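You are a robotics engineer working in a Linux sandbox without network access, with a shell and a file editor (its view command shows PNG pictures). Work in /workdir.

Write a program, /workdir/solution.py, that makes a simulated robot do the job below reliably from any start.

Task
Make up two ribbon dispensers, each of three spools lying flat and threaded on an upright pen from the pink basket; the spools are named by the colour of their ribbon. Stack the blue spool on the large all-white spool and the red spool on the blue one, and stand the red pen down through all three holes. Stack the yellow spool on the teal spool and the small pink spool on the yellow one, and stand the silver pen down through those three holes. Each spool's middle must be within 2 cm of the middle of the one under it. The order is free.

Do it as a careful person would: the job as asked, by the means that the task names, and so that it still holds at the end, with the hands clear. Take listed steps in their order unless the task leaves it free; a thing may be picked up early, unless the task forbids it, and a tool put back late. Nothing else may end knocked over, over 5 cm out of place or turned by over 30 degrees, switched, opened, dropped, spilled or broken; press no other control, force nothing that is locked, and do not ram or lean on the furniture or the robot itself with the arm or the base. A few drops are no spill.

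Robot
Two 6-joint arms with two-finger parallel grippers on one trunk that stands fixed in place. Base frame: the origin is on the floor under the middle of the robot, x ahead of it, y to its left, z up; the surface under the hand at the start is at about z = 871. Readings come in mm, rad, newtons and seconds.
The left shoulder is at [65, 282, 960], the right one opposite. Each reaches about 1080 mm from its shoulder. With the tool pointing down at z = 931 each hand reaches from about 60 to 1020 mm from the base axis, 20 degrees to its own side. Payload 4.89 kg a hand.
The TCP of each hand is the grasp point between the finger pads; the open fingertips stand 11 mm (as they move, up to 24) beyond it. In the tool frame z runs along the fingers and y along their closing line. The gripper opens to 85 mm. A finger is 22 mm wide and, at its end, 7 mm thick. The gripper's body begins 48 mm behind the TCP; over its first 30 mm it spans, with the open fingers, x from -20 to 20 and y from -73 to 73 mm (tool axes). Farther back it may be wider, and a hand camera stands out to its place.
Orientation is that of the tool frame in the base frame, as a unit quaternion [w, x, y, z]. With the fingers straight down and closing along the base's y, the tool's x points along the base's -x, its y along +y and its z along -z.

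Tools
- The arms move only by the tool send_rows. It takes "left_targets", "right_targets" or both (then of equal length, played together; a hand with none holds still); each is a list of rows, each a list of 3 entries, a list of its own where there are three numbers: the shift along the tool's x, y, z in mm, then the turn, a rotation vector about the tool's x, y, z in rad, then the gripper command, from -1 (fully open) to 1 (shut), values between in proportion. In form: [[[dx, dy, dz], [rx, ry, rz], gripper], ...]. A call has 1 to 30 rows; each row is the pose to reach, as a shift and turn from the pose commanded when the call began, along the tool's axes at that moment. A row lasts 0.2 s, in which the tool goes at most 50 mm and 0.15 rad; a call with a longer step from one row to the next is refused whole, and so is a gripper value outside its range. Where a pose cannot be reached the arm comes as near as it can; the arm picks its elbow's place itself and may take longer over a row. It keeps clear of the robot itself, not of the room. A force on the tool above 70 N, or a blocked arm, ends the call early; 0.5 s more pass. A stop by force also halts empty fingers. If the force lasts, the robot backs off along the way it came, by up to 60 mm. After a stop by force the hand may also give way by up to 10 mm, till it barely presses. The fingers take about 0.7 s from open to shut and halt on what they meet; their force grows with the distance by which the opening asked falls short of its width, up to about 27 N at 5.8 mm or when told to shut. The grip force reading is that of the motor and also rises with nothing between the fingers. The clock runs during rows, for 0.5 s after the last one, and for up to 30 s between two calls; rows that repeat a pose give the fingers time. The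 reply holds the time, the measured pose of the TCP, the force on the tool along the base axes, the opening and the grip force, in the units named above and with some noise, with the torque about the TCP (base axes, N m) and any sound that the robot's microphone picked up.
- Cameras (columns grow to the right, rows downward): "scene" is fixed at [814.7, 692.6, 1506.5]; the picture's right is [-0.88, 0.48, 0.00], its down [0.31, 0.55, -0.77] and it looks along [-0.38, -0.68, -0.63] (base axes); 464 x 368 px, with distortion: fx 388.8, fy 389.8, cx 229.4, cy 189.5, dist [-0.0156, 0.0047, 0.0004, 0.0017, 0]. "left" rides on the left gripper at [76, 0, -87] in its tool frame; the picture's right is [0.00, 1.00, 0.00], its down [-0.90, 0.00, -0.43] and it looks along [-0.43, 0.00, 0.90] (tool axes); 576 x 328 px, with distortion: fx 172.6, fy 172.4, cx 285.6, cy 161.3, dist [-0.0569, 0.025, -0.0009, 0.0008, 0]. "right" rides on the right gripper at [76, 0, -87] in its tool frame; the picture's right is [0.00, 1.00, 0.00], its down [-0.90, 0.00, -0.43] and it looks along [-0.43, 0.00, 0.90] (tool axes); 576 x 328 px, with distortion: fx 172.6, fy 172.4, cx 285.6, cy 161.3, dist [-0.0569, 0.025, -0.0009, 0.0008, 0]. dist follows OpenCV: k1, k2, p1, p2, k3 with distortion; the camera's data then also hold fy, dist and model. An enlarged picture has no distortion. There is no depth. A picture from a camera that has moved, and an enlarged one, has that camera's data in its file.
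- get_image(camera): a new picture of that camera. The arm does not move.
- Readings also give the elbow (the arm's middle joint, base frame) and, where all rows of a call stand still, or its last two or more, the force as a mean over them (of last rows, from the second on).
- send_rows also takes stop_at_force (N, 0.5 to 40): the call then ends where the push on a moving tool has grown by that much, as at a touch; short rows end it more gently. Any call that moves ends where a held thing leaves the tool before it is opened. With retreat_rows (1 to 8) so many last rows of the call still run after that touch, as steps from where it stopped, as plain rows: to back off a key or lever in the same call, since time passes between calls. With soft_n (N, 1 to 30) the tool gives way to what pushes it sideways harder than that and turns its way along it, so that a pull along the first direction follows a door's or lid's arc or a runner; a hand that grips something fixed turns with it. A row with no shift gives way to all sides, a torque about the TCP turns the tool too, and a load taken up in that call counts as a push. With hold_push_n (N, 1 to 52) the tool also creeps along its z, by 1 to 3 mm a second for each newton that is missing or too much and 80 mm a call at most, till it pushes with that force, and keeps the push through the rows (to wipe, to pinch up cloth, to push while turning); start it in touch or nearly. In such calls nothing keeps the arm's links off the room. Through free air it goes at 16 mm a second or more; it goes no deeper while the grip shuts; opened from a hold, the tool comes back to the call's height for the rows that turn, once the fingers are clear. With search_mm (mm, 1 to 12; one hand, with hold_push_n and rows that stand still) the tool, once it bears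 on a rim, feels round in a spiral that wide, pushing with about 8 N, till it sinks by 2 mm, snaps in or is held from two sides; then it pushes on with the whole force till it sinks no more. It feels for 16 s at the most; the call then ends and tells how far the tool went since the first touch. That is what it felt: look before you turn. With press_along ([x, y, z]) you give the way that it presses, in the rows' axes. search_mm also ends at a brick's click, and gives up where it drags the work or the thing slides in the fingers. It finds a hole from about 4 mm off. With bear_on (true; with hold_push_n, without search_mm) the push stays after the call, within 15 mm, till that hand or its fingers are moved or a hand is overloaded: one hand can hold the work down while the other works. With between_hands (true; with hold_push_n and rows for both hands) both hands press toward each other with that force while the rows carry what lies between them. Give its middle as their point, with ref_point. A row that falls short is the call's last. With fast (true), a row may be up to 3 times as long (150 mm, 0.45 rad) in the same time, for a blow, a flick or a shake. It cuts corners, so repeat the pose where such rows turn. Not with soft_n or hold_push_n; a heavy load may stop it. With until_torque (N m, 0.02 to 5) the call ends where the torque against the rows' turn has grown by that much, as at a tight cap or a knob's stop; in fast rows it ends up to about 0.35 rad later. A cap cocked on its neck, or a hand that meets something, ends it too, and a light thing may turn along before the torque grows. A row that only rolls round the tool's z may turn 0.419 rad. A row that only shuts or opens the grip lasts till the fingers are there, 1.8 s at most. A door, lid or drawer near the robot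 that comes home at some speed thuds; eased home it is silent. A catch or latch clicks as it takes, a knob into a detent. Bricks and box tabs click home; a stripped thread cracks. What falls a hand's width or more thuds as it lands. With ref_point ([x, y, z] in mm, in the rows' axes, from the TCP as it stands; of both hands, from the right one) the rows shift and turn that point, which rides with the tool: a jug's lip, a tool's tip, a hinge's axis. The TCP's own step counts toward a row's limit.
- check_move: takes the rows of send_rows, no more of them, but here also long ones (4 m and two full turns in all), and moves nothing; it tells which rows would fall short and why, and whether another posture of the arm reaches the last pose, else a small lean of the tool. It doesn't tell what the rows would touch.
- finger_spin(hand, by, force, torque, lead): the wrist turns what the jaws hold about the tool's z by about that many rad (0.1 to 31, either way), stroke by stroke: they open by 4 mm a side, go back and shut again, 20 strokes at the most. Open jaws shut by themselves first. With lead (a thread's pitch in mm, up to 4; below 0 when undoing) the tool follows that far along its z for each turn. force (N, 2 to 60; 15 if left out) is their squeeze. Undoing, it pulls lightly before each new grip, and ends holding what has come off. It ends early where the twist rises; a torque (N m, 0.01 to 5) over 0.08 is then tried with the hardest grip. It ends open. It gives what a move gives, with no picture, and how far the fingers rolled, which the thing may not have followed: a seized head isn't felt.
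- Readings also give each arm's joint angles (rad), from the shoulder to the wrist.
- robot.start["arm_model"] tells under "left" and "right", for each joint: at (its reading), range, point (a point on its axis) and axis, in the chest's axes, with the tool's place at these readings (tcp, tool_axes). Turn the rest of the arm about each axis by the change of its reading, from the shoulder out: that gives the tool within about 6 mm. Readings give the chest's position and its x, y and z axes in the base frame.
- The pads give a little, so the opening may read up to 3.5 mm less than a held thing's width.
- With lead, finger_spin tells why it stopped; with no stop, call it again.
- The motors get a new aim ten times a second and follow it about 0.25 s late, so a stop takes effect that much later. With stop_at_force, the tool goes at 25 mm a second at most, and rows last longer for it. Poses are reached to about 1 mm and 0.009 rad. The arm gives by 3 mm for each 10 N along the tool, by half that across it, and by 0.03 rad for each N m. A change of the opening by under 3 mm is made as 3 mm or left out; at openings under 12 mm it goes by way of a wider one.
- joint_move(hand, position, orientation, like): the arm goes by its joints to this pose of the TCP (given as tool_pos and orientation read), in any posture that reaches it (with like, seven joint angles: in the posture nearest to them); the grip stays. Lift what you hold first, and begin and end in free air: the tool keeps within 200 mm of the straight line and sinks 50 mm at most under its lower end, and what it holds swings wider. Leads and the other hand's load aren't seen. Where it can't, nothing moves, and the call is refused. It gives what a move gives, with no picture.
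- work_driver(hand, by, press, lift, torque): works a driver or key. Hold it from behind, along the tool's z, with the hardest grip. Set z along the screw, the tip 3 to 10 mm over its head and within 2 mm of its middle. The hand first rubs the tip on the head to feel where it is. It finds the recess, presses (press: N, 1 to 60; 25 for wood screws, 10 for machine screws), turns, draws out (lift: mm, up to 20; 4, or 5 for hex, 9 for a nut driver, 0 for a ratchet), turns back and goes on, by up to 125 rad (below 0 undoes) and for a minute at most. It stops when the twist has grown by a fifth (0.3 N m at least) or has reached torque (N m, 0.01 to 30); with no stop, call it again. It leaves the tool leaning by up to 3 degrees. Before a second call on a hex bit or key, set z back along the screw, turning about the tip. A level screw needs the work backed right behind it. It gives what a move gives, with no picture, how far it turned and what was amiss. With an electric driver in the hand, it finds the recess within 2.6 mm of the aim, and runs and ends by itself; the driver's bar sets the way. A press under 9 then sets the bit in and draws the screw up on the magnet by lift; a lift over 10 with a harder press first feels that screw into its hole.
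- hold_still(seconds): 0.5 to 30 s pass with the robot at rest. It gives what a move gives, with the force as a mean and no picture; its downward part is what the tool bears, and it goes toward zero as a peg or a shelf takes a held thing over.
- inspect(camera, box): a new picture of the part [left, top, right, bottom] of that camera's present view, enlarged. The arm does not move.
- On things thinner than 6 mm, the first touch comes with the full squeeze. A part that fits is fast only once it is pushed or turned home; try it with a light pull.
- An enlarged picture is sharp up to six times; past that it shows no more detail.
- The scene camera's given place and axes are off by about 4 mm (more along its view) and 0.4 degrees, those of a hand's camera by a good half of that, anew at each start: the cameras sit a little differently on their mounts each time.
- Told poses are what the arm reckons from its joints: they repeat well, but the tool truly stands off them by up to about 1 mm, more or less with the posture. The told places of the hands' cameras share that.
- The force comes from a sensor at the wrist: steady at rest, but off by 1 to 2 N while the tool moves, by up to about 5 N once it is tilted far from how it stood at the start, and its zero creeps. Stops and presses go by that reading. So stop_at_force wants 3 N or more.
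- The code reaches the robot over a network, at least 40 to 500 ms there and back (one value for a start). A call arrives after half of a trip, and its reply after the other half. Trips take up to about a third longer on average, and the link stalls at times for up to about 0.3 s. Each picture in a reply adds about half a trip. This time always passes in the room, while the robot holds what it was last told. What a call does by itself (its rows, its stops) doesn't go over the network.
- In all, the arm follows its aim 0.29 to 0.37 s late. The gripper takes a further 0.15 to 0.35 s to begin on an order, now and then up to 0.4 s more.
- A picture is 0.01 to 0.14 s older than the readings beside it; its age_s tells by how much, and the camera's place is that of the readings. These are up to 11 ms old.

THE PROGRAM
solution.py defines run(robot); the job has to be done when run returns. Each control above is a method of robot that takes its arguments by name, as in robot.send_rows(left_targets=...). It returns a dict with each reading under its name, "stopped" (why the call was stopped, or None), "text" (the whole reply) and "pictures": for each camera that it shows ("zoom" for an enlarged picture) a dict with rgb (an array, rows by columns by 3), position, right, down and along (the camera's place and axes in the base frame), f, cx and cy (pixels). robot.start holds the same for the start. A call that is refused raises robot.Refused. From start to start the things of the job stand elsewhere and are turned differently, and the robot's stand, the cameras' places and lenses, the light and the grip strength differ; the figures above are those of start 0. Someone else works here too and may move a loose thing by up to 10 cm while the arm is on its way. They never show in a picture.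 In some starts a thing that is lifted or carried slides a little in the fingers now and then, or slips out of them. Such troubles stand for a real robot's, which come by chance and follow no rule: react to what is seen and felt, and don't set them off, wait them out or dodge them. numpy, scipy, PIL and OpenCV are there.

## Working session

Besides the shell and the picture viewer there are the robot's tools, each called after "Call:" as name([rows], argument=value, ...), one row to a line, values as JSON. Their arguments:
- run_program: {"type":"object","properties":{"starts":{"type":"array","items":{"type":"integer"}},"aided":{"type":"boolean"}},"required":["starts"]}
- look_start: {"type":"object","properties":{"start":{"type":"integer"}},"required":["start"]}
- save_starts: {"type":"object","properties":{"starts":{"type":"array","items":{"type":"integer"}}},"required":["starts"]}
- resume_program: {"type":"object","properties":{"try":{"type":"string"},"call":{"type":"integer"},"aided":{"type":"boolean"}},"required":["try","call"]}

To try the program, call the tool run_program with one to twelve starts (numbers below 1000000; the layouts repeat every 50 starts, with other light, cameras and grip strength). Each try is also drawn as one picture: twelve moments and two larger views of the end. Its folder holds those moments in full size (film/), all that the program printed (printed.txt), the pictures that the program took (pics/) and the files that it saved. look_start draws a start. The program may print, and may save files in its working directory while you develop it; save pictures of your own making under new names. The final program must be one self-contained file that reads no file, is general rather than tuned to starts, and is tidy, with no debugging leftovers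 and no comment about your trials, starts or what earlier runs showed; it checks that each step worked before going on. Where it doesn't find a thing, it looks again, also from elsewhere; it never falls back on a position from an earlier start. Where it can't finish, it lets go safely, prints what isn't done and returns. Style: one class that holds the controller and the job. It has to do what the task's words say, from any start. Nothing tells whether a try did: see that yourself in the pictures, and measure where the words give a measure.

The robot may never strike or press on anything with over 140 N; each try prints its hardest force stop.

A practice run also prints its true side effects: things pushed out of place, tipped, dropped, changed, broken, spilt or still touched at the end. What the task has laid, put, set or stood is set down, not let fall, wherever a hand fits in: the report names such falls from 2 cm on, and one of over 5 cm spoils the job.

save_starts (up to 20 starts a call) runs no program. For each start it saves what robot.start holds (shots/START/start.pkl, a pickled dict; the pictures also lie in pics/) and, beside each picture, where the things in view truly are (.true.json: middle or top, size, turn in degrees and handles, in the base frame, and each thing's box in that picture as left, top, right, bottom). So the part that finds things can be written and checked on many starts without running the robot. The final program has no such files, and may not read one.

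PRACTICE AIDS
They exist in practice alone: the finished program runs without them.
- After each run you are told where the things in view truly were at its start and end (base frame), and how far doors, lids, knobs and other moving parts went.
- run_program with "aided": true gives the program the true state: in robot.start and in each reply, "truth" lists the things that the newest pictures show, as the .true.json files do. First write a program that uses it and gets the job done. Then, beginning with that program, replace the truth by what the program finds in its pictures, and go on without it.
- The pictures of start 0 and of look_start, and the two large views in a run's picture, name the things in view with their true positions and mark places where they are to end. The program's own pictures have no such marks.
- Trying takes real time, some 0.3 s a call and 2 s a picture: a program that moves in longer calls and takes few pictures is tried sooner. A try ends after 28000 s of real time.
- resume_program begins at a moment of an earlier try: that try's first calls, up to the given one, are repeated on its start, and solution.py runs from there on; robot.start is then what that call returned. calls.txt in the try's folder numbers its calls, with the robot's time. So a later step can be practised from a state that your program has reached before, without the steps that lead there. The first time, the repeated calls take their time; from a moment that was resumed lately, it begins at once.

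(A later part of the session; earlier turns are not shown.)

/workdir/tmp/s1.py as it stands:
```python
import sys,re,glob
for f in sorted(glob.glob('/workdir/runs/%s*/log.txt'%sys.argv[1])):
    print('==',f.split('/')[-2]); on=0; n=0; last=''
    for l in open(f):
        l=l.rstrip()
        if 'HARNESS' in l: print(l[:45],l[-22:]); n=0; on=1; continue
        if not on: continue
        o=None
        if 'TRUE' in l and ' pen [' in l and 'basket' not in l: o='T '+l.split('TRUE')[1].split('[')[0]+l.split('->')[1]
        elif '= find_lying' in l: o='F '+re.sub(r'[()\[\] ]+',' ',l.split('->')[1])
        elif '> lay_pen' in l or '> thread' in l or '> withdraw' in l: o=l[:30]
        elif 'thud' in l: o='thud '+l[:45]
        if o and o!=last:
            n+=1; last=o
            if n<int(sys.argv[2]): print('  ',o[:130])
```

Call:
run_program(starts=[128,129,150,151,152,153,154,155,156,157,158,159], aided=true)

```text
start 128: the program ran to its end; ended at 573 s after 268 calls; force stops 0; side effects: none; picture: runs/018_start128/film.png
truly, at the start (base frame, mm): ribbon spool middle [760.0, 240.0, 881.0], turned -90.0 degrees; ribbon spool middle [644.0, 155.0, 896.0], turned 63.0 degrees; ribbon spool middle [520.0, 230.0, 878.0], turned -90.0 degrees; ribbon spool middle [629.0, 279.0, 881.0], turned -179.0 degrees; ribbon spool middle [759.0, 82.0, 893.0], turned -95.0 degrees; ribbon spool middle [505.0, 110.0, 883.0], turned -90.0 degrees; pen middle [681.0, -396.0, 952.0], turned -98.0 degrees; pen middle [682.0, -332.0, 947.0], turned -91.0 degrees; glue stick cap middle [572.0, -330.0, 967.0], turned -90.0 degrees; glue stick middle [572.0, -330.0, 915.0], turned -90.0 degrees; lipstick case middle [578.0, -243.0, 882.0], turned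 -96.0 degrees; wristwatch middle [548.0, -189.0, 877.0], turned -82.0 degrees; clasp box middle [686.0, -130.0, 928.0], turned -75.0 degrees; pink pen basket middle [645.0, -340.0, 900.0], turned -92.0 degrees; pin box middle [684.0, -128.0, 908.0], turned -40.0 degrees; wired bead ring middle [576.0, -85.0, 877.0], turned -90.0 degrees
truly, at the end (base frame, mm): ribbon spool middle [644.0, 155.0, 931.0], turned -86.0 degrees; ribbon spool middle [644.0, 155.0, 896.0], turned 63.0 degrees; ribbon spool middle [645.0, 155.0, 948.0], turned -89.0 degrees; ribbon spool middle [760.0, 82.0, 926.0], turned -178.0 degrees; ribbon spool middle [759.0, 82.0, 893.0], turned -94.0 degrees; ribbon spool middle [759.0, 81.0, 948.0], turned -90.0 degrees; pen middle [759.0, 83.0, 956.0], turned -2.0 degrees; pen middle [644.0, 156.0, 946.0], turned 70.0 degrees; glue stick cap middle [572.0, -330.0, 967.0], turned -90.0 degrees; bag of foam balls middle [600.0, -563.0, 1162.0], turned -90.0 degrees; pattern packet middle [610.0, -542.0, 1111.0], turned -76.0 degrees; glue stick middle [572.0, -330.0, 915.0], turned -90.0 degrees; magazine middle [591.0, -567.0, 1105.0], turned -88.0 degrees; magazine middle [591.0, -569.0, 1099.0], turned -94.0 degrees; magazine middle [591.0, -577.0, 1091.0], turned -94.0 degrees; magazine middle [595.0, -557.0, 1048.0], turned -94.0 degrees
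#113 205.8 l [638.2, -93.2, 1140.1] F [0.9, -0.1, -1.3] w 0.0 rows 23  HARNESS let go of silver pen 
#177 356.1 l [638.6, 157.0, 1115.6] F [0.4, -0.7, -0.6] w 0.0 rows 25  HARNESS let go of red pen 
#224 472.9 r [512.4, 163.3, 953.1] F [-0.4, 0.3, 0.3] w 0.0 rows 18  stopped in row 16 (right hand): the held thing left the tool; the commanded pose is now the measured one ['heard: thud']
end calls 268 pics 72 sim 572 standing ['silver pen', 'red pen'] {'transfer': 4, 'locate': 0, 'lean_over': 2, 'sight_pen': 2, 'pick_up_pen': 4, 'lay_pen': 1, 'lay_flat': 0}

start 129: the program ran to its end; ended at 738 s after 316 calls; force stops 0; side effects: none; picture: runs/018_start129/film.png
truly, at the start (base frame, mm): ribbon spool middle [786.0, 320.0, 881.0], turned -79.0 degrees; ribbon spool middle [709.0, 202.0, 896.0], turned 10.0 degrees; ribbon spool middle [564.0, 305.0, 878.0], turned -166.0 degrees; ribbon spool middle [690.0, 300.0, 881.0], turned -90.0 degrees; ribbon spool middle [820.0, 160.0, 893.0], turned -90.0 degrees; ribbon spool middle [592.0, 105.0, 883.0], turned -123.0 degrees; pen middle [731.0, -346.0, 952.0], turned -98.0 degrees; pen middle [732.0, -282.0, 947.0], turned -91.0 degrees; glue stick cap middle [622.0, -280.0, 967.0], turned -90.0 degrees; wristwatch middle [598.0, -139.0, 877.0], turned -82.0 degrees; glue stick middle [622.0, -280.0, 915.0], turned -90.0 degrees; lipstick case middle [628.0, -193.0, 882.0], turned -96.0 degrees; wired bead ring middle [626.0, -35.0, 877.0], turned -90.0 degrees; key middle [679.0, 52.0, 876.0], turned -50.0 degrees; wired bead ring middle [719.0, 101.0, 877.0], turned -70.0 degrees; clasp box middle [736.0, -80.0, 928.0], turned -75.0 degrees
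truly, at the end (base frame, mm): ribbon spool middle [709.0, 201.0, 931.0], turned -81.0 degrees; ribbon spool middle [709.0, 202.0, 896.0], turned 11.0 degrees; ribbon spool middle [709.0, 202.0, 948.0], turned -165.0 degrees; ribbon spool middle [820.0, 160.0, 926.0], turned -90.0 degrees; ribbon spool middle [820.0, 160.0, 893.0], turned -90.0 degrees; ribbon spool middle [822.0, 159.0, 948.0], turned -123.0 degrees; pen middle [821.0, 160.0, 956.0], turned -110.0 degrees; pen middle [708.0, 202.0, 946.0], turned 130.0 degrees; glue stick cap middle [622.0, -280.0, 967.0], turned -90.0 degrees; bag of foam balls middle [650.0, -513.0, 1162.0], turned -90.0 degrees; pattern packet middle [660.0, -492.0, 1111.0], turned -76.0 degrees; magazine middle [641.0, -517.0, 1105.0], turned -88.0 degrees; magazine middle [641.0, -519.0, 1099.0], turned -94.0 degrees; magazine middle [641.0, -527.0, 1091.0], turned -94.0 degrees; book middle [637.0, -527.0, 1069.0], turned -90.0 degrees; magazine middle [645.0, -507.0, 1048.0], turned -94.0 degrees
#113 216.3 l [691.8, -137.0, 1141.7] F [0.2, -2.0, -0.3] w 0.0 rows 25  HARNESS let go of silver pen 
#211 459.8 l [690.6, -45.7, 1117.1] F [1.0, -1.3, 0.0] w 0.0 rows 25  HARNESS let go of red pen 
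end calls 316 pics 86 sim 738 standing ['silver pen', 'red pen'] {'transfer': 4, 'locate': 0, 'lean_over': 2, 'sight_pen': 2, 'pick_up_pen': 6, 'lay_pen': 2, 'lay_flat': 0}

start 150: the program ran to its end; ended at 585 s after 247 calls; force stops 0; side effects: none; picture: runs/018_start150/film.png
truly, at the start (base frame, mm): ribbon spool middle [760.0, 290.0, 881.0], turned -90.0 degrees; ribbon spool middle [653.0, 199.0, 896.0], turned -153.0 degrees; ribbon spool middle [511.0, 305.0, 878.0], turned -136.0 degrees; ribbon spool middle [659.0, 320.0, 881.0], turned 121.0 degrees; ribbon spool middle [757.0, 180.0, 894.0], turned 88.0 degrees; ribbon spool middle [502.0, 127.0, 883.0], turned 163.0 degrees; pen middle [681.0, -346.0, 952.0], turned -98.0 degrees; pen middle [682.0, -282.0, 947.0], turned -91.0 degrees; glue stick cap middle [572.0, -280.0, 967.0], turned -90.0 degrees; glue stick middle [572.0, -280.0, 915.0], turned -90.0 degrees; lipstick case middle [578.0, -193.0, 882.0], turned -96.0 degrees; button jar lid middle [788.0, -285.0, 1050.0], turned -90.0 degrees; wristwatch middle [548.0, -139.0, 877.0], turned -82.0 degrees; clasp box middle [687.0, -80.0, 928.0], turned -75.0 degrees; pink pen basket middle [645.0, -290.0, 900.0], turned -92.0 degrees; pattern packet middle [610.0, -492.0, 1111.0], turned -76.0 degrees
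truly, at the end (base frame, mm): ribbon spool middle [653.0, 200.0, 931.0], turned -88.0 degrees; ribbon spool middle [653.0, 199.0, 896.0], turned -154.0 degrees; ribbon spool middle [653.0, 200.0, 948.0], turned -136.0 degrees; ribbon spool middle [757.0, 181.0, 926.0], turned 122.0 degrees; ribbon spool middle [757.0, 180.0, 894.0], turned 88.0 degrees; ribbon spool middle [758.0, 180.0, 948.0], turned 164.0 degrees; pen middle [757.0, 179.0, 956.0], turned -155.0 degrees; pen middle [652.0, 202.0, 946.0], turned -178.0 degrees; bag of foam balls middle [600.0, -513.0, 1162.0], turned -90.0 degrees; glue stick cap middle [572.0, -280.0, 967.0], turned -90.0 degrees; pattern packet middle [610.0, -492.0, 1111.0], turned -76.0 degrees; magazine middle [591.0, -517.0, 1105.0], turned -88.0 degrees; magazine middle [591.0, -519.0, 1099.0], turned -94.0 degrees; magazine middle [591.0, -527.0, 1091.0], turned -94.0 degrees; book middle [587.0, -527.0, 1069.0], turned -90.0 degrees; magazine middle [596.0, -507.0, 1048.0], turned -94.0 degrees
#121 250.5 l [639.1, -18.8, 1139.8] F [-1.0, 0.0, -0.4] w 0.0 rows 25  HARNESS let go of silver pen 
#205 476.5 l [641.8, 53.3, 1116.4] F [-0.4, 0.1, 0.7] w 0.0 rows 24  HARNESS let go of red pen 
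end calls 247 pics 69 sim 585 standing ['silver pen', 'red pen'] {'transfer': 5, 'locate': 1, 'lean_over': 2, 'sight_pen': 2, 'pick_up_pen': 3, 'lay_pen': 1, 'lay_flat': 0}

start 151: the program ran to its end; ended at 805 s after 330 calls; force stops 0; side effects: basket pen is still touched; picture: runs/018_start151/film.png
truly, at the start (base frame, mm): ribbon spool middle [851.0, 258.0, 881.0], turned -5.0 degrees; ribbon spool middle [679.0, 179.0, 896.0], turned 92.0 degrees; ribbon spool middle [620.0, 280.0, 878.0], turned -90.0 degrees; ribbon spool middle [761.0, 212.0, 881.0], turned 90.0 degrees; ribbon spool middle [870.0, 160.0, 893.0], turned -90.0 degrees; ribbon spool middle [613.0, 80.0, 883.0], turned 179.0 degrees; pen middle [781.0, -346.0, 952.0], turned -98.0 degrees; pen middle [782.0, -282.0, 947.0], turned -91.0 degrees; glue stick cap middle [672.0, -280.0, 967.0], turned -90.0 degrees; glue stick middle [672.0, -280.0, 915.0], turned -90.0 degrees; wristwatch middle [648.0, -139.0, 877.0], turned -82.0 degrees; lipstick case middle [678.0, -193.0, 882.0], turned -96.0 degrees; wired bead ring middle [676.0, -35.0, 877.0], turned -90.0 degrees; pattern packet middle [710.0, -492.0, 1111.0], turned -76.0 degrees; pink pen basket middle [745.0, -290.0, 900.0], turned -92.0 degrees; clasp box middle [787.0, -80.0, 928.0], turned -75.0 degrees
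truly, at the end (base frame, mm): ribbon spool middle [679.0, 178.0, 931.0], turned -4.0 degrees; ribbon spool middle [679.0, 179.0, 896.0], turned 92.0 degrees; ribbon spool middle [679.0, 178.0, 948.0], turned -89.0 degrees; ribbon spool middle [878.0, 157.0, 926.0], turned 91.0 degrees; ribbon spool middle [878.0, 157.0, 893.0], turned -89.0 degrees; ribbon spool middle [878.0, 158.0, 948.0], turned -179.0 degrees; pen middle [617.0, 179.0, 918.0], turned 178.0 degrees; pen middle [678.0, 178.0, 946.0], turned -91.0 degrees; key middle [729.0, 52.0, 876.0], turned -50.0 degrees; key middle [711.0, 2.0, 876.0], turned -70.0 degrees; wired bead ring middle [770.0, 84.0, 877.0], turned -68.0 degrees; wired bead ring middle [676.0, -35.0, 877.0], turned -90.0 degrees; key middle [831.0, 56.0, 876.0], turned 11.0 degrees; card tin middle [769.0, -78.0, 884.0], turned -128.0 degrees; key middle [866.0, 30.0, 876.0], turned -25.0 degrees; pin box middle [785.0, -78.0, 908.0], turned -40.0 degrees
#113 222.2 l [806.2, 90.3, 1139.0] F [0.3, -0.9, 1.2] w 0.0 rows 25  HARNESS let go of silver pen 
#263 622.1 l [743.6, -173.3, 1116.6] F [-0.3, -1.0, 1.8] w 0.0 rows 23  HARNESS let go of red pen 
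CAPPED
end calls 330 pics 90 sim 805 standing ['red pen'] {'transfer': 4, 'locate': 0, 'lean_over': 2, 'sight_pen': 1, 'pick_up_pen': 8, 'lay_pen': 6, 'lay_flat': 0}

start 152: the program ran to its end; ended at 807 s after 298 calls; force stops 0; side effects: none; picture: runs/018_start152/film.png
truly, at the start (base frame, mm): ribbon spool middle [760.0, 240.0, 881.0], turned -90.0 degrees; ribbon spool middle [630.0, 140.0, 896.0], turned -90.0 degrees; ribbon spool middle [515.0, 258.0, 878.0], turned -54.0 degrees; ribbon spool middle [625.0, 276.0, 881.0], turned 155.0 degrees; ribbon spool middle [770.0, 110.0, 893.0], turned -90.0 degrees; ribbon spool middle [554.0, 106.0, 883.0], turned 5.0 degrees; pen middle [681.0, -396.0, 952.0], turned -98.0 degrees; pen middle [682.0, -332.0, 947.0], turned -91.0 degrees; glue stick cap middle [572.0, -330.0, 967.0], turned -90.0 degrees; wired bead ring middle [669.0, 51.0, 877.0], turned -70.0 degrees; key middle [629.0, 2.0, 876.0], turned -50.0 degrees; wristwatch middle [548.0, -189.0, 877.0], turned -82.0 degrees; key middle [611.0, -48.0, 876.0], turned -70.0 degrees; glue stick middle [572.0, -330.0, 915.0], turned -90.0 degrees; lipstick case middle [578.0, -243.0, 882.0], turned -96.0 degrees; wired bead ring middle [576.0, -85.0, 877.0], turned -90.0 degrees
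truly, at the end (base frame, mm): ribbon spool middle [630.0, 141.0, 931.0], turned -90.0 degrees; ribbon spool middle [630.0, 140.0, 896.0], turned -90.0 degrees; ribbon spool middle [630.0, 142.0, 948.0], turned -54.0 degrees; ribbon spool middle [768.0, 110.0, 926.0], turned 155.0 degrees; ribbon spool middle [770.0, 110.0, 893.0], turned -90.0 degrees; ribbon spool middle [768.0, 109.0, 948.0], turned 4.0 degrees; pen middle [770.0, 109.0, 956.0], turned -50.0 degrees; pen middle [537.0, 183.0, 875.0], turned -166.0 degrees; wired bead ring middle [669.0, 51.0, 877.0], turned -70.0 degrees; key middle [629.0, 2.0, 876.0], turned -50.0 degrees; key middle [613.0, -48.0, 876.0], turned -64.0 degrees; key middle [723.0, 8.0, 876.0], turned 10.0 degrees; glue stick cap middle [572.0, -330.0, 967.0], turned -90.0 degrees; wired bead ring middle [575.0, -83.0, 877.0], turned -89.0 degrees; key middle [762.0, -17.0, 876.0], turned -20.0 degrees; bag of foam balls middle [600.0, -563.0, 1162.0], turned -90.0 degrees
#121 275.6 l [643.0, -139.3, 1140.7] F [1.9, -0.3, 0.4] w 0.0 rows 24  HARNESS let go of silver pen 
#226 587.4 l [646.7, -140.1, 1118.7] F [1.3, -0.3, 0.2] w 0.0 rows 24  HARNESS let go of red pen 
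CAPPED
end calls 298 pics 79 sim 807 standing ['silver pen'] {'transfer': 5, 'locate': 1, 'lean_over': 2, 'sight_pen': 1, 'pick_up_pen': 7, 'lay_pen': 3, 'lay_flat': 0}

start 153: the program ran to its end; ended at 675 s after 278 calls; force stops 0; side effects: none; picture: runs/018_start153/film.png
truly, at the start (base frame, mm): ribbon spool middle [860.0, 268.0, 881.0], turned 88.0 degrees; ribbon spool middle [730.0, 190.0, 896.0], turned -90.0 degrees; ribbon spool middle [615.0, 295.0, 878.0], turned 93.0 degrees; ribbon spool middle [748.0, 304.0, 881.0], turned 39.0 degrees; ribbon spool middle [877.0, 142.0, 893.0], turned -3.0 degrees; ribbon spool middle [609.0, 124.0, 883.0], turned 131.0 degrees; pen middle [781.0, -346.0, 952.0], turned -98.0 degrees; pen middle [782.0, -282.0, 947.0], turned -91.0 degrees; glue stick cap middle [672.0, -280.0, 967.0], turned -90.0 degrees; bag of foam balls middle [700.0, -513.0, 1162.0], turned -90.0 degrees; pattern packet middle [710.0, -492.0, 1111.0], turned -76.0 degrees; magazine middle [691.0, -517.0, 1105.0], turned -88.0 degrees; glue stick middle [672.0, -280.0, 915.0], turned -90.0 degrees; magazine middle [691.0, -519.0, 1099.0], turned -94.0 degrees; magazine middle [691.0, -527.0, 1091.0], turned -94.0 degrees; magazine middle [696.0, -507.0, 1048.0], turned -94.0 degrees
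truly, at the end (base frame, mm): ribbon spool middle [732.0, 189.0, 931.0], turned 88.0 degrees; ribbon spool middle [730.0, 190.0, 896.0], turned -90.0 degrees; ribbon spool middle [732.0, 189.0, 948.0], turned 95.0 degrees; ribbon spool middle [877.0, 143.0, 926.0], turned 39.0 degrees; ribbon spool middle [877.0, 142.0, 893.0], turned -3.0 degrees; ribbon spool middle [877.0, 142.0, 948.0], turned 132.0 degrees; pen middle [878.0, 142.0, 956.0], turned -169.0 degrees; pen middle [725.0, 192.0, 946.0], turned 71.0 degrees; glue stick cap middle [672.0, -280.0, 967.0], turned -90.0 degrees; bag of foam balls middle [700.0, -513.0, 1162.0], turned -90.0 degrees; pattern packet middle [710.0, -492.0, 1111.0], turned -76.0 degrees; magazine middle [691.0, -517.0, 1105.0], turned -88.0 degrees; magazine middle [691.0, -519.0, 1099.0], turned -94.0 degrees; magazine middle [691.0, -527.0, 1091.0], turned -94.0 degrees; book middle [687.0, -527.0, 1069.0], turned -90.0 degrees; magazine middle [696.0, -507.0, 1048.0], turned -94.0 degrees
#113 235.8 l [736.5, 1.1, 1139.0] F [0.8, -0.3, -0.5] w 0.0 rows 24  HARNESS let go of silver pen 
#197 464.4 l [734.8, -255.6, 1100.7] F [0.2, -0.5, -1.2] w 0.0 rows 8  HARNESS let go of red pen 
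end calls 278 pics 76 sim 674 standing ['silver pen', 'red pen'] {'transfer': 4, 'locate': 0, 'lean_over': 2, 'sight_pen': 2, 'pick_up_pen': 4, 'lay_pen': 2, 'lay_flat': 0}

start 154: the program ran to its end; ended at 625 s after 264 calls; force stops 0; side effects: none; picture: runs/018_start154/film.png
truly, at the start (base frame, mm): ribbon spool middle [740.0, 351.0, 881.0], turned 121.0 degrees; ribbon spool middle [630.0, 240.0, 896.0], turned -90.0 degrees; ribbon spool middle [513.0, 314.0, 878.0], turned -98.0 degrees; ribbon spool middle [608.0, 371.0, 881.0], turned 0.0 degrees; ribbon spool middle [785.0, 196.0, 893.0], turned 158.0 degrees; ribbon spool middle [516.0, 101.0, 883.0], turned -161.0 degrees; pen middle [681.0, -296.0, 952.0], turned -98.0 degrees; pen middle [682.0, -232.0, 947.0], turned -91.0 degrees; glue stick cap middle [572.0, -230.0, 967.0], turned -90.0 degrees; bag of foam balls middle [600.0, -463.0, 1162.0], turned -90.0 degrees; glue stick middle [572.0, -230.0, 915.0], turned -90.0 degrees; pattern packet middle [610.0, -442.0, 1111.0], turned -76.0 degrees; magazine middle [591.0, -467.0, 1105.0], turned -88.0 degrees; wired bead ring middle [669.0, 151.0, 877.0], turned -70.0 degrees; magazine middle [591.0, -469.0, 1099.0], turned -94.0 degrees; key middle [629.0, 102.0, 876.0], turned -50.0 degrees
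truly, at the end (base frame, mm): ribbon spool middle [630.0, 241.0, 931.0], turned 125.0 degrees; ribbon spool middle [630.0, 240.0, 896.0], turned -90.0 degrees; ribbon spool middle [629.0, 242.0, 948.0], turned -98.0 degrees; ribbon spool middle [785.0, 197.0, 926.0], turned -3.0 degrees; ribbon spool middle [785.0, 196.0, 893.0], turned 158.0 degrees; ribbon spool middle [784.0, 196.0, 948.0], turned -161.0 degrees; pen middle [783.0, 195.0, 956.0], turned -144.0 degrees; pen middle [630.0, 243.0, 946.0], turned -170.0 degrees; bag of foam balls middle [600.0, -463.0, 1162.0], turned -90.0 degrees; pattern packet middle [610.0, -442.0, 1111.0], turned -76.0 degrees; magazine middle [591.0, -467.0, 1105.0], turned -88.0 degrees; magazine middle [591.0, -469.0, 1099.0], turned -94.0 degrees; magazine middle [591.0, -477.0, 1091.0], turned -94.0 degrees; book middle [587.0, -477.0, 1069.0], turned -90.0 degrees; magazine middle [596.0, -457.0, 1048.0], turned -94.0 degrees; glue stick cap middle [572.0, -230.0, 967.0], turned -90.0 degrees
#113 229.9 l [643.6, -40.5, 1141.1] F [0.5, 0.7, -0.2] w 0.0 rows 25  HARNESS let go of silver pen 
#199 453.9 l [646.7, -64.2, 1120.0] F [0.3, 0.9, -0.4] w 0.0 rows 24  HARNESS let go of red pen 
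end calls 264 pics 70 sim 624 standing ['silver pen', 'red pen'] {'transfer': 4, 'locate': 0, 'lean_over': 2, 'sight_pen': 2, 'pick_up_pen': 4, 'lay_pen': 2, 'lay_flat': 0}

start 155: the program ran to its end; ended at 775 s after 335 calls; force stops 0; side effects: none; picture: runs/018_start155/film.png
truly, at the start (base frame, mm): ribbon spool middle [845.0, 285.0, 881.0], turned -92.0 degrees; ribbon spool middle [730.0, 190.0, 896.0], turned -90.0 degrees; ribbon spool middle [615.0, 208.0, 878.0], turned 165.0 degrees; ribbon spool middle [737.0, 286.0, 881.0], turned -137.0 degrees; ribbon spool middle [870.0, 160.0, 893.0], turned -90.0 degrees; ribbon spool middle [653.0, 107.0, 883.0], turned -158.0 degrees; pen middle [781.0, -346.0, 952.0], turned -98.0 degrees; pen middle [782.0, -282.0, 947.0], turned -91.0 degrees; glue stick cap middle [672.0, -280.0, 967.0], turned -90.0 degrees; wristwatch middle [648.0, -139.0, 877.0], turned -82.0 degrees; glue stick middle [672.0, -280.0, 915.0], turned -90.0 degrees; wired bead ring middle [769.0, 101.0, 877.0], turned -70.0 degrees; lipstick case middle [678.0, -193.0, 882.0], turned -96.0 degrees; key middle [729.0, 52.0, 876.0], turned -50.0 degrees; wired bead ring middle [676.0, -35.0, 877.0], turned -90.0 degrees; key middle [711.0, 2.0, 876.0], turned -70.0 degrees
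truly, at the end (base frame, mm): ribbon spool middle [731.0, 190.0, 931.0], turned -92.0 degrees; ribbon spool middle [730.0, 190.0, 896.0], turned -90.0 degrees; ribbon spool middle [731.0, 190.0, 948.0], turned 166.0 degrees; ribbon spool middle [869.0, 160.0, 926.0], turned -137.0 degrees; ribbon spool middle [870.0, 160.0, 893.0], turned -90.0 degrees; ribbon spool middle [869.0, 161.0, 948.0], turned -158.0 degrees; pen middle [867.0, 161.0, 956.0], turned 130.0 degrees; pen middle [731.0, 190.0, 946.0], turned -110.0 degrees; glue stick cap middle [672.0, -280.0, 967.0], turned -90.0 degrees; bag of foam balls middle [700.0, -513.0, 1162.0], turned -90.0 degrees; pattern packet middle [710.0, -492.0, 1111.0], turned -76.0 degrees; magazine middle [691.0, -517.0, 1105.0], turned -88.0 degrees; magazine middle [691.0, -519.0, 1099.0], turned -94.0 degrees; magazine middle [691.0, -527.0, 1091.0], turned -94.0 degrees; book middle [687.0, -527.0, 1069.0], turned -90.0 degrees; magazine middle [696.0, -507.0, 1048.0], turned -94.0 degrees
#113 216.5 l [736.5, 4.1, 1138.6] F [-0.8, -0.2, -2.1] w 0.0 rows 25  HARNESS let go of silver pen 
#198 432.6 l [725.7, 168.5, 1114.7] F [-0.1, -0.5, -2.0] w 0.0 rows 23  HARNESS let go of red pen 
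end calls 335 pics 89 sim 775 standing ['silver pen', 'red pen'] {'transfer': 4, 'locate': 0, 'lean_over': 2, 'sight_pen': 3, 'pick_up_pen': 7, 'lay_pen': 3, 'lay_flat': 0}

start 156: the program ran to its end; ended at 800 s after 316 calls; force stops 0; side effects: none; picture: runs/018_start156/film.png
truly, at the start (base frame, mm): ribbon spool middle [864.0, 360.0, 881.0], turned -30.0 degrees; ribbon spool middle [730.0, 240.0, 896.0], turned -90.0 degrees; ribbon spool middle [616.0, 359.0, 878.0], turned -52.0 degrees; ribbon spool middle [741.0, 339.0, 881.0], turned -16.0 degrees; ribbon spool middle [870.0, 210.0, 893.0], turned -90.0 degrees; ribbon spool middle [625.0, 190.0, 883.0], turned -103.0 degrees; pen middle [781.0, -296.0, 952.0], turned -98.0 degrees; pen middle [782.0, -232.0, 947.0], turned -91.0 degrees; glue stick cap middle [672.0, -230.0, 967.0], turned -90.0 degrees; glue stick middle [672.0, -230.0, 915.0], turned -90.0 degrees; pattern packet middle [710.0, -442.0, 1111.0], turned -76.0 degrees; bag of foam balls middle [700.0, -463.0, 1162.0], turned -90.0 degrees; magazine middle [691.0, -467.0, 1105.0], turned -88.0 degrees; magazine middle [691.0, -469.0, 1099.0], turned -94.0 degrees; magazine middle [691.0, -477.0, 1091.0], turned -94.0 degrees; magazine middle [695.0, -457.0, 1048.0], turned -94.0 degrees
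truly, at the end (base frame, mm): ribbon spool middle [730.0, 240.0, 931.0], turned -30.0 degrees; ribbon spool middle [730.0, 240.0, 896.0], turned -90.0 degrees; ribbon spool middle [731.0, 239.0, 948.0], turned -50.0 degrees; ribbon spool middle [870.0, 210.0, 926.0], turned -16.0 degrees; ribbon spool middle [870.0, 210.0, 893.0], turned -90.0 degrees; ribbon spool middle [871.0, 210.0, 948.0], turned -103.0 degrees; pen middle [878.0, 149.0, 875.0], turned 108.0 degrees; pen middle [782.0, -232.0, 947.0], turned -90.0 degrees; key middle [862.0, 83.0, 876.0], turned -20.0 degrees; key middle [823.0, 107.0, 876.0], turned 10.0 degrees; wired bead ring middle [769.0, 151.0, 877.0], turned -70.0 degrees; wired bead ring middle [958.0, 87.0, 877.0], turned -50.0 degrees; key middle [729.0, 102.0, 876.0], turned -50.0 degrees; clasp box middle [787.0, -30.0, 928.0], turned -75.0 degrees; sticker sheet middle [958.0, 288.0, 871.0], turned -110.0 degrees; pin box middle [785.0, -28.0, 908.0], turned -40.0 degrees
#113 213.1 l [849.9, 195.1, 1139.6] F [-0.9, -2.0, -0.8] w 0.0 rows 25  HARNESS let go of silver pen 
CAPPED
end calls 316 pics 105 sim 800 standing [] {'transfer': 4, 'locate': 0, 'lean_over': 1, 'sight_pen': 0, 'pick_up_pen': 6, 'lay_pen': 0, 'lay_flat': 0}

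start 157: the program ran to its end; ended at 685 s after 270 calls; force stops 0; side effects: none; picture: runs/018_start157/film.png
truly, at the start (base frame, mm): ribbon spool middle [810.0, 304.0, 881.0], turned -1.0 degrees; ribbon spool middle [680.0, 240.0, 896.0], turned -90.0 degrees; ribbon spool middle [575.0, 307.0, 878.0], turned 7.0 degrees; ribbon spool middle [688.0, 379.0, 881.0], turned 171.0 degrees; ribbon spool middle [846.0, 187.0, 893.0], turned -178.0 degrees; ribbon spool middle [563.0, 172.0, 883.0], turned 73.0 degrees; pen middle [731.0, -296.0, 952.0], turned -98.0 degrees; pen middle [732.0, -232.0, 947.0], turned -91.0 degrees; glue stick cap middle [622.0, -230.0, 967.0], turned -90.0 degrees; glue stick middle [622.0, -230.0, 915.0], turned -90.0 degrees; pattern packet middle [660.0, -442.0, 1111.0], turned -76.0 degrees; bag of foam balls middle [650.0, -463.0, 1162.0], turned -90.0 degrees; wristwatch middle [598.0, -89.0, 877.0], turned -82.0 degrees; lipstick case middle [628.0, -143.0, 882.0], turned -96.0 degrees; magazine middle [641.0, -467.0, 1105.0], turned -88.0 degrees; magazine middle [641.0, -469.0, 1099.0], turned -94.0 degrees
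truly, at the end (base frame, mm): ribbon spool middle [680.0, 241.0, 931.0], turned 0.0 degrees; ribbon spool middle [680.0, 240.0, 896.0], turned -90.0 degrees; ribbon spool middle [679.0, 241.0, 948.0], turned 8.0 degrees; ribbon spool middle [846.0, 188.0, 926.0], turned 171.0 degrees; ribbon spool middle [846.0, 187.0, 893.0], turned -178.0 degrees; ribbon spool middle [846.0, 188.0, 948.0], turned 73.0 degrees; pen middle [846.0, 188.0, 956.0], turned -170.0 degrees; pen middle [678.0, 242.0, 946.0], turned 9.0 degrees; bag of foam balls middle [650.0, -463.0, 1162.0], turned -90.0 degrees; pattern packet middle [660.0, -442.0, 1111.0], turned -76.0 degrees; magazine middle [641.0, -467.0, 1105.0], turned -88.0 degrees; magazine middle [641.0, -469.0, 1099.0], turned -94.0 degrees; magazine middle [641.0, -477.0, 1091.0], turned -94.0 degrees; book middle [637.0, -477.0, 1069.0], turned -90.0 degrees; glue stick cap middle [622.0, -230.0, 967.0], turned -90.0 degrees; magazine middle [646.0, -457.0, 1048.0], turned -94.0 degrees
#113 246.8 l [693.4, -86.2, 1142.0] F [-0.8, -1.7, -0.7] w 0.0 rows 25  HARNESS let go of silver pen 
#199 495.3 l [674.5, 241.2, 1115.9] F [-1.3, -1.0, -0.1] w 0.0 rows 24  HARNESS let go of red pen 
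end calls 270 pics 72 sim 685 standing ['silver pen', 'red pen'] {'transfer': 4, 'locate': 0, 'lean_over': 2, 'sight_pen': 2, 'pick_up_pen': 4, 'lay_pen': 2, 'lay_flat': 0}

start 158: the program ran to its end; ended at 801 s after 341 calls; force stops 0; side effects: none; picture: runs/018_start158/film.png
truly, at the start (base frame, mm): ribbon spool middle [814.0, 228.0, 881.0], turned 168.0 degrees; ribbon spool middle [680.0, 140.0, 896.0], turned -90.0 degrees; ribbon spool middle [567.0, 257.0, 878.0], turned -63.0 degrees; ribbon spool middle [675.0, 276.0, 881.0], turned -97.0 degrees; ribbon spool middle [820.0, 110.0, 893.0], turned -90.0 degrees; ribbon spool middle [570.0, 71.0, 883.0], turned -170.0 degrees; pen middle [731.0, -396.0, 952.0], turned -98.0 degrees; pen middle [732.0, -332.0, 947.0], turned -91.0 degrees; glue stick cap middle [622.0, -330.0, 967.0], turned -90.0 degrees; glue stick middle [622.0, -330.0, 915.0], turned -90.0 degrees; wristwatch middle [598.0, -189.0, 877.0], turned -82.0 degrees; lipstick case middle [628.0, -243.0, 882.0], turned -96.0 degrees; clasp box middle [736.0, -130.0, 928.0], turned -75.0 degrees; wired bead ring middle [626.0, -85.0, 877.0], turned -90.0 degrees; pin box middle [734.0, -128.0, 908.0], turned -40.0 degrees; wired bead ring middle [719.0, 51.0, 877.0], turned -70.0 degrees
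truly, at the end (base frame, mm): ribbon spool middle [680.0, 139.0, 931.0], turned 169.0 degrees; ribbon spool middle [680.0, 140.0, 896.0], turned -90.0 degrees; ribbon spool middle [679.0, 139.0, 948.0], turned -57.0 degrees; ribbon spool middle [821.0, 109.0, 926.0], turned -86.0 degrees; ribbon spool middle [820.0, 110.0, 893.0], turned -90.0 degrees; ribbon spool middle [823.0, 110.0, 948.0], turned -171.0 degrees; pen middle [749.0, 100.0, 875.0], turned 1.0 degrees; pen middle [679.0, 139.0, 946.0], turned -170.0 degrees; wired bead ring middle [718.0, 51.0, 877.0], turned -70.0 degrees; key middle [679.0, 2.0, 876.0], turned -50.0 degrees; key middle [773.0, 8.0, 876.0], turned 10.0 degrees; key middle [812.0, -17.0, 876.0], turned -20.0 degrees; key middle [661.0, -48.0, 876.0], turned -69.0 degrees; clasp box middle [736.0, -130.0, 928.0], turned -75.0 degrees; pin box middle [734.0, -128.0, 908.0], turned -40.0 degrees; wired bead ring middle [626.0, -85.0, 877.0], turned -90.0 degrees
#121 222.3 l [771.2, 58.9, 1138.9] F [-1.7, 0.4, 0.2] w 0.0 rows 25  HARNESS let go of silver pen 
#253 566.0 l [685.7, -1.7, 1116.0] F [-0.5, -0.6, 0.1] w 0.0 rows 23  HARNESS let go of red pen 
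CAPPED
end calls 341 pics 100 sim 801 standing ['red pen'] {'transfer': 5, 'locate': 1, 'lean_over': 2, 'sight_pen': 1, 'pick_up_pen': 11, 'lay_pen': 1, 'lay_flat': 0}

start 159: the program ran to its end; ended at 648 s after 281 calls; force stops 0; side effects: none; picture: runs/018_start159/film.png
truly, at the start (base frame, mm): ribbon spool middle [810.0, 340.0, 881.0], turned -90.0 degrees; ribbon spool middle [686.0, 266.0, 896.0], turned -20.0 degrees; ribbon spool middle [570.0, 330.0, 878.0], turned -90.0 degrees; ribbon spool middle [715.0, 370.0, 881.0], turned -144.0 degrees; ribbon spool middle [807.0, 218.0, 893.0], turned 98.0 degrees; ribbon spool middle [564.0, 131.0, 883.0], turned -34.0 degrees; pen middle [731.0, -296.0, 952.0], turned -98.0 degrees; pen middle [732.0, -232.0, 947.0], turned -91.0 degrees; key middle [679.0, 102.0, 876.0], turned -50.0 degrees; wired bead ring middle [719.0, 151.0, 877.0], turned -70.0 degrees; key middle [661.0, 52.0, 876.0], turned -70.0 degrees; glue stick cap middle [622.0, -230.0, 967.0], turned -90.0 degrees; wired bead ring middle [626.0, 15.0, 877.0], turned -90.0 degrees; wristwatch middle [598.0, -89.0, 877.0], turned -82.0 degrees; key middle [773.0, 108.0, 876.0], turned 10.0 degrees; glue stick middle [622.0, -230.0, 915.0], turned -90.0 degrees
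truly, at the end (base frame, mm): ribbon spool middle [686.0, 265.0, 931.0], turned -90.0 degrees; ribbon spool middle [686.0, 266.0, 896.0], turned -20.0 degrees; ribbon spool middle [687.0, 264.0, 948.0], turned -90.0 degrees; ribbon spool middle [808.0, 218.0, 926.0], turned -145.0 degrees; ribbon spool middle [807.0, 218.0, 893.0], turned 98.0 degrees; ribbon spool middle [808.0, 219.0, 948.0], turned -34.0 degrees; pen middle [809.0, 219.0, 956.0], turned 36.0 degrees; pen middle [687.0, 265.0, 946.0], turned -50.0 degrees; bag of foam balls middle [650.0, -463.0, 1162.0], turned -90.0 degrees; pattern packet middle [660.0, -442.0, 1111.0], turned -76.0 degrees; magazine middle [641.0, -467.0, 1105.0], turned -88.0 degrees; magazine middle [641.0, -469.0, 1099.0], turned -94.0 degrees; magazine middle [641.0, -477.0, 1091.0], turned -94.0 degrees; book middle [637.0, -477.0, 1069.0], turned -90.0 degrees; glue stick cap middle [622.0, -230.0, 967.0], turned -90.0 degrees; magazine middle [645.0, -457.0, 1048.0], turned -94.0 degrees
#113 223.8 l [692.8, -111.0, 1141.7] F [1.0, -1.0, -0.4] w 0.0 rows 25  HARNESS let go of silver pen 
#215 472.5 l [692.3, -63.9, 1119.7] F [0.4, -0.8, 0.0] w 0.0 rows 25  HARNESS let go of red pen 
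end calls 281 pics 78 sim 648 standing ['silver pen', 'red pen'] {'transfer': 4, 'locate': 0, 'lean_over': 2, 'sight_pen': 3, 'pick_up_pen': 4, 'lay_pen': 2, 'lay_flat': 0}
```

```bash
cd /workdir; mkdir -p tmp/x; dev/py tmp/s1.py 018_start151 26; dev/py tmp/s1.py 018_start152 22; dev/py tmp/s1.py 018_start156 16;  dev/py tmp/s1.py 018_start158 24; grep -h Trouble runs/018*/printed.txt | sort | uniq -c
```

```text
== 018_start151
#113 222.2 l [806.2, 90.3, 1139.0] F [0.3, -0 S let go of silver pen
   T  silver pen  [810.0, 126.0, 875.0] tilt 90 yaw -23.0
   F  775. , 46.84, 878.25 , 0.39, 0.92, -0.02 'ERR', -1.51, -1.05, 1.6 , 'tilt 91.1', 90, 'az 67' 
   F  776.11, 47.47, 876.41 , 0.39, 0.92, -0.02 'ERR', -0.39, -0.43, -0.28 , 'tilt 91.1', 90, 'az 67' 
   F  774.41, 47.18, 879.49 , 0.4 , 0.92, -0.02 'ERR', -1.68, -0.89, 2.8 , 'tilt 91.1', 90, 'az 66' 
   >> lay_pen left silver pen
   T  silver pen  [738.0, 130.0, 875.0] tilt 90 yaw -71.0
   F  818.01, 157. , 874.18 , -0.95, -0.32, 0.03 'ERR', -0.38, -0.49, 1.84 , 'tilt 88.2', 90, 'az -161' 
   >> lay_pen left silver pen
   T  silver pen  [743.0, 120.0, 875.0] tilt 90 yaw -72.0
   F  823.99, 145.45, 875.1 , -0.95, -0.3 , 0.03 'ERR', 0.05, -0.41, 2.43 , 'tilt 88.4', 90, 'az -162' 
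   >> lay_pen left silver pen
   T  silver pen  [741.0, 120.0, 875.0] tilt 90 yaw -73.0
   F  821.79, 144.57, 874.59 , -0.95, -0.3 , 0.03 'ERR', -0.29, -0.83, 2.06 , 'tilt 88.3', 90, 'az -163' 
   >> lay_pen left silver pen
   T  red pen  [747.0, -275.0, 941.0] tilt 31 yaw -100.0
   > thread red pen
#263 622.1 l [743.6, -173.3, 1116.6] F [-0.3, NESS let go of red pen
   T  red pen  [753.0, -240.0, 945.0] tilt 24 yaw -125.0
   > thread red pen
   T  red pen  [678.0, 178.0, 1057.0] tilt 0 yaw -91.0
   T  red pen  [678.0, 178.0, 946.0] tilt 0 yaw -91.0
   F  822.33, 144.77, 877.12 , -0.95, -0.31, -0. 'ERR', -0.51, -0.49, 2.12 , 'tilt 90.0', 90, 'az -162' 
   >> lay_pen left silver pen
   T  silver pen  [691.0, 245.0, 875.0] tilt 90 yaw 65.0
   F  612.72, 280.76, 877.1 , 0.9 , -0.43, -0. 'ERR', -1.38, -0.45, 1.74 , 'tilt 90.2', 90, 'az -25' 
   >> lay_pen left silver pen
== 018_start152
#121 275.6 l [643.0, -139.3, 1140.7] F [1.9,  S let go of silver pen
   T  silver pen  [593.0, -162.0, 881.0] tilt 86 yaw 27.0
   F  625.1 , -241.84, 876.65 , -0.36, 0.93, 0.06 'ERR', 1.17, -0.85, 1.04 , 'tilt 86.4', 86, 'az 111' 
   >> lay_pen left silver pen
   T  silver pen  [590.0, 190.0, 875.0] tilt 90 yaw 157.0
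   F  622.31, 270.18, 878.08 , -0.38, -0.92, -0. 'ERR', -0.22, 1.65, 3.08 , 'tilt 90.0', 90, 'az -113' 
   >> lay_pen left silver pen
   T  silver pen  [573.0, 267.0, 875.0] tilt 90 yaw -81.0
   F  488.12, 252.47, 876.73 , 0.99, 0.17, -0. 'ERR', -1.07, -0.35, 1.73 , 'tilt 90.0', 90, 'az 10' 
   > thread silver pen
   T  silver pen  [770.0, 109.0, 1070.0] tilt 0 yaw -50.0
   T  silver pen  [770.0, 109.0, 956.0] tilt 2 yaw -50.0
   T  red pen  [647.0, -323.0, 942.0] tilt 31 yaw -108.0
   > thread red pen
#226 587.4 l [646.7, -140.1, 1118.7] F [1.3,  NESS let go of red pen
   T  red pen  [581.0, -176.0, 875.0] tilt 90 yaw -148.0
   F  623.79, -239.07, 873.04 , -0.53, 0.85, -0. 'ERR', 2.94, 0.46, -1.96 , 'tilt 90.0', 90, 'az 122' 
   T  red pen  [579.0, -177.0, 875.0] tilt 90 yaw -148.0
   F  621.99, -240.24, 873.92 , -0.54, 0.84, 0. 'ERR', 2.8 , 0.09, -1.08 , 'tilt 90.0', 90, 'az 122' 
   F  622.67, -239.8 , 873.04 , -0.54, 0.84, -0. 'ERR', 2.82, 0.1 , -1.96 , 'tilt 90.0', 90, 'az 123' 
   >> lay_pen left red pen
   T  red pen  [537.0, 183.0, 875.0] tilt 90 yaw -166.0
== 018_start156
#113 213.1 l [849.9, 195.1, 1139.6] F [-0.9,  S let go of silver pen
   T  silver pen  [879.0, 146.0, 875.0] tilt 90 yaw 109.0
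   F  796.07, 120.57, 882.98 , 0.95, 0.31, -0.04 'ERR', -2.13, 0.75, 4.65 , 'tilt 92.2', 90, 'az 18' 
   T  silver pen  [877.0, 150.0, 875.0] tilt 90 yaw 108.0
   F  793.93, 124.75, 880.98 , 0.95, 0.31, 0. 'ERR', -2.23, 1.01, 5.98 , 'tilt 90.0', 90, 'az 18' 
   F  792.13, 125.44, 883.98 , 0.95, 0.31, -0. 'ERR', -4.03, 0.71, 8.98 , 'tilt 90.0', 90, 'az 18' 
   T  silver pen  [878.0, 149.0, 875.0] tilt 90 yaw 108.0
   F  794.66, 124.11, 880.35 , 0.95, 0.31, 0. 'ERR', -2.5 , 1.38, 5.35 , 'tilt 90.0', 90, 'az 18' 
   F  793.85, 123.09, 877.36 , 0.95, 0.31, 0.04 'ERR', -3.56, 0.82, 6.18 , 'tilt 87.4', 90, 'az 18' 
== 018_start158
#121 222.3 l [771.2, 58.9, 1138.9] F [-1.7, 0 S let go of silver pen
   T  silver pen  [749.0, 100.0, 875.0] tilt 90 yaw 1.0
   F  748.46, 13.61, 876.95 , -0.01, 1. , -0. 'ERR', -1.43, -1.39, 1.95 , 'tilt 90.0', 90, 'az 91' 
   F  747.99, 13.11, 876.95 , 0., 1., 0. 'ERR', -1.01, -1.89, 1.95 , 'tilt 90.0', 90, 'az 90' 
   F  748.14, 13.66, 878.45 , -0.01, 1. , -0.02 'ERR', -1.31, -1.36, 2.03 , 'tilt 91.0', 90, 'az 90' 
   F  748.56, 12.65, 877.26 , -0., 1., -0. 'ERR', -0.85, -2.35, 1.97 , 'tilt 90.2', 90, 'az 90' 
   F  748.2 , 13.16, 877.19 , -0., 1., -0. 'ERR', -1.18, -1.84, 1.94 , 'tilt 90.2', 90, 'az 90' 
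   F  748.35, 13.19, 877.3 , -0.01, 1. , -0.02 'ERR', -1.1 , -1.83, 0.86 , 'tilt 91.0', 90, 'az 90' 
   T  red pen  [697.0, -323.0, 942.0] tilt 31 yaw -114.0
   > thread red pen
#253 566.0 l [685.7, -1.7, 1116.0] F [-0.5, - NESS let go of red pen
   T  red pen  [610.0, 15.0, 882.0] tilt 95 yaw -146.0
   F  661.55, -40.06, 887.83 , -0.68, 0.73, -0.09 'ERR', 0.45, -0.54, -0.64 , 'tilt 95.0', 95, 'az 133' 
   >> lay_pen left red pen
   T  red pen  [570.0, 165.0, 875.0] tilt 90 yaw 1.0
   F  569.76, 89.9 , 874.92 , -0. , 1. , 0.01 'ERR', -0.61, -0.11, 0.88 , 'tilt 89.3', 90, 'az 90' 
   > thread red pen
   T  red pen  [681.0, 137.0, 1054.0] tilt 1 yaw -170.0
   T  red pen  [679.0, 139.0, 946.0] tilt 0 yaw -170.0
   F  748.4 , 13.73, 878.71 , -0.01, 1. , -0.02 'ERR', -1.06, -1.28, 2.28 , 'tilt 91.0', 90, 'az 90' 
   F  748.33, 13.23, 877.45 , -0., 1., -0. 'ERR', -1.05, -1.77, 2.19 , 'tilt 90.2', 90, 'az 90' 
```

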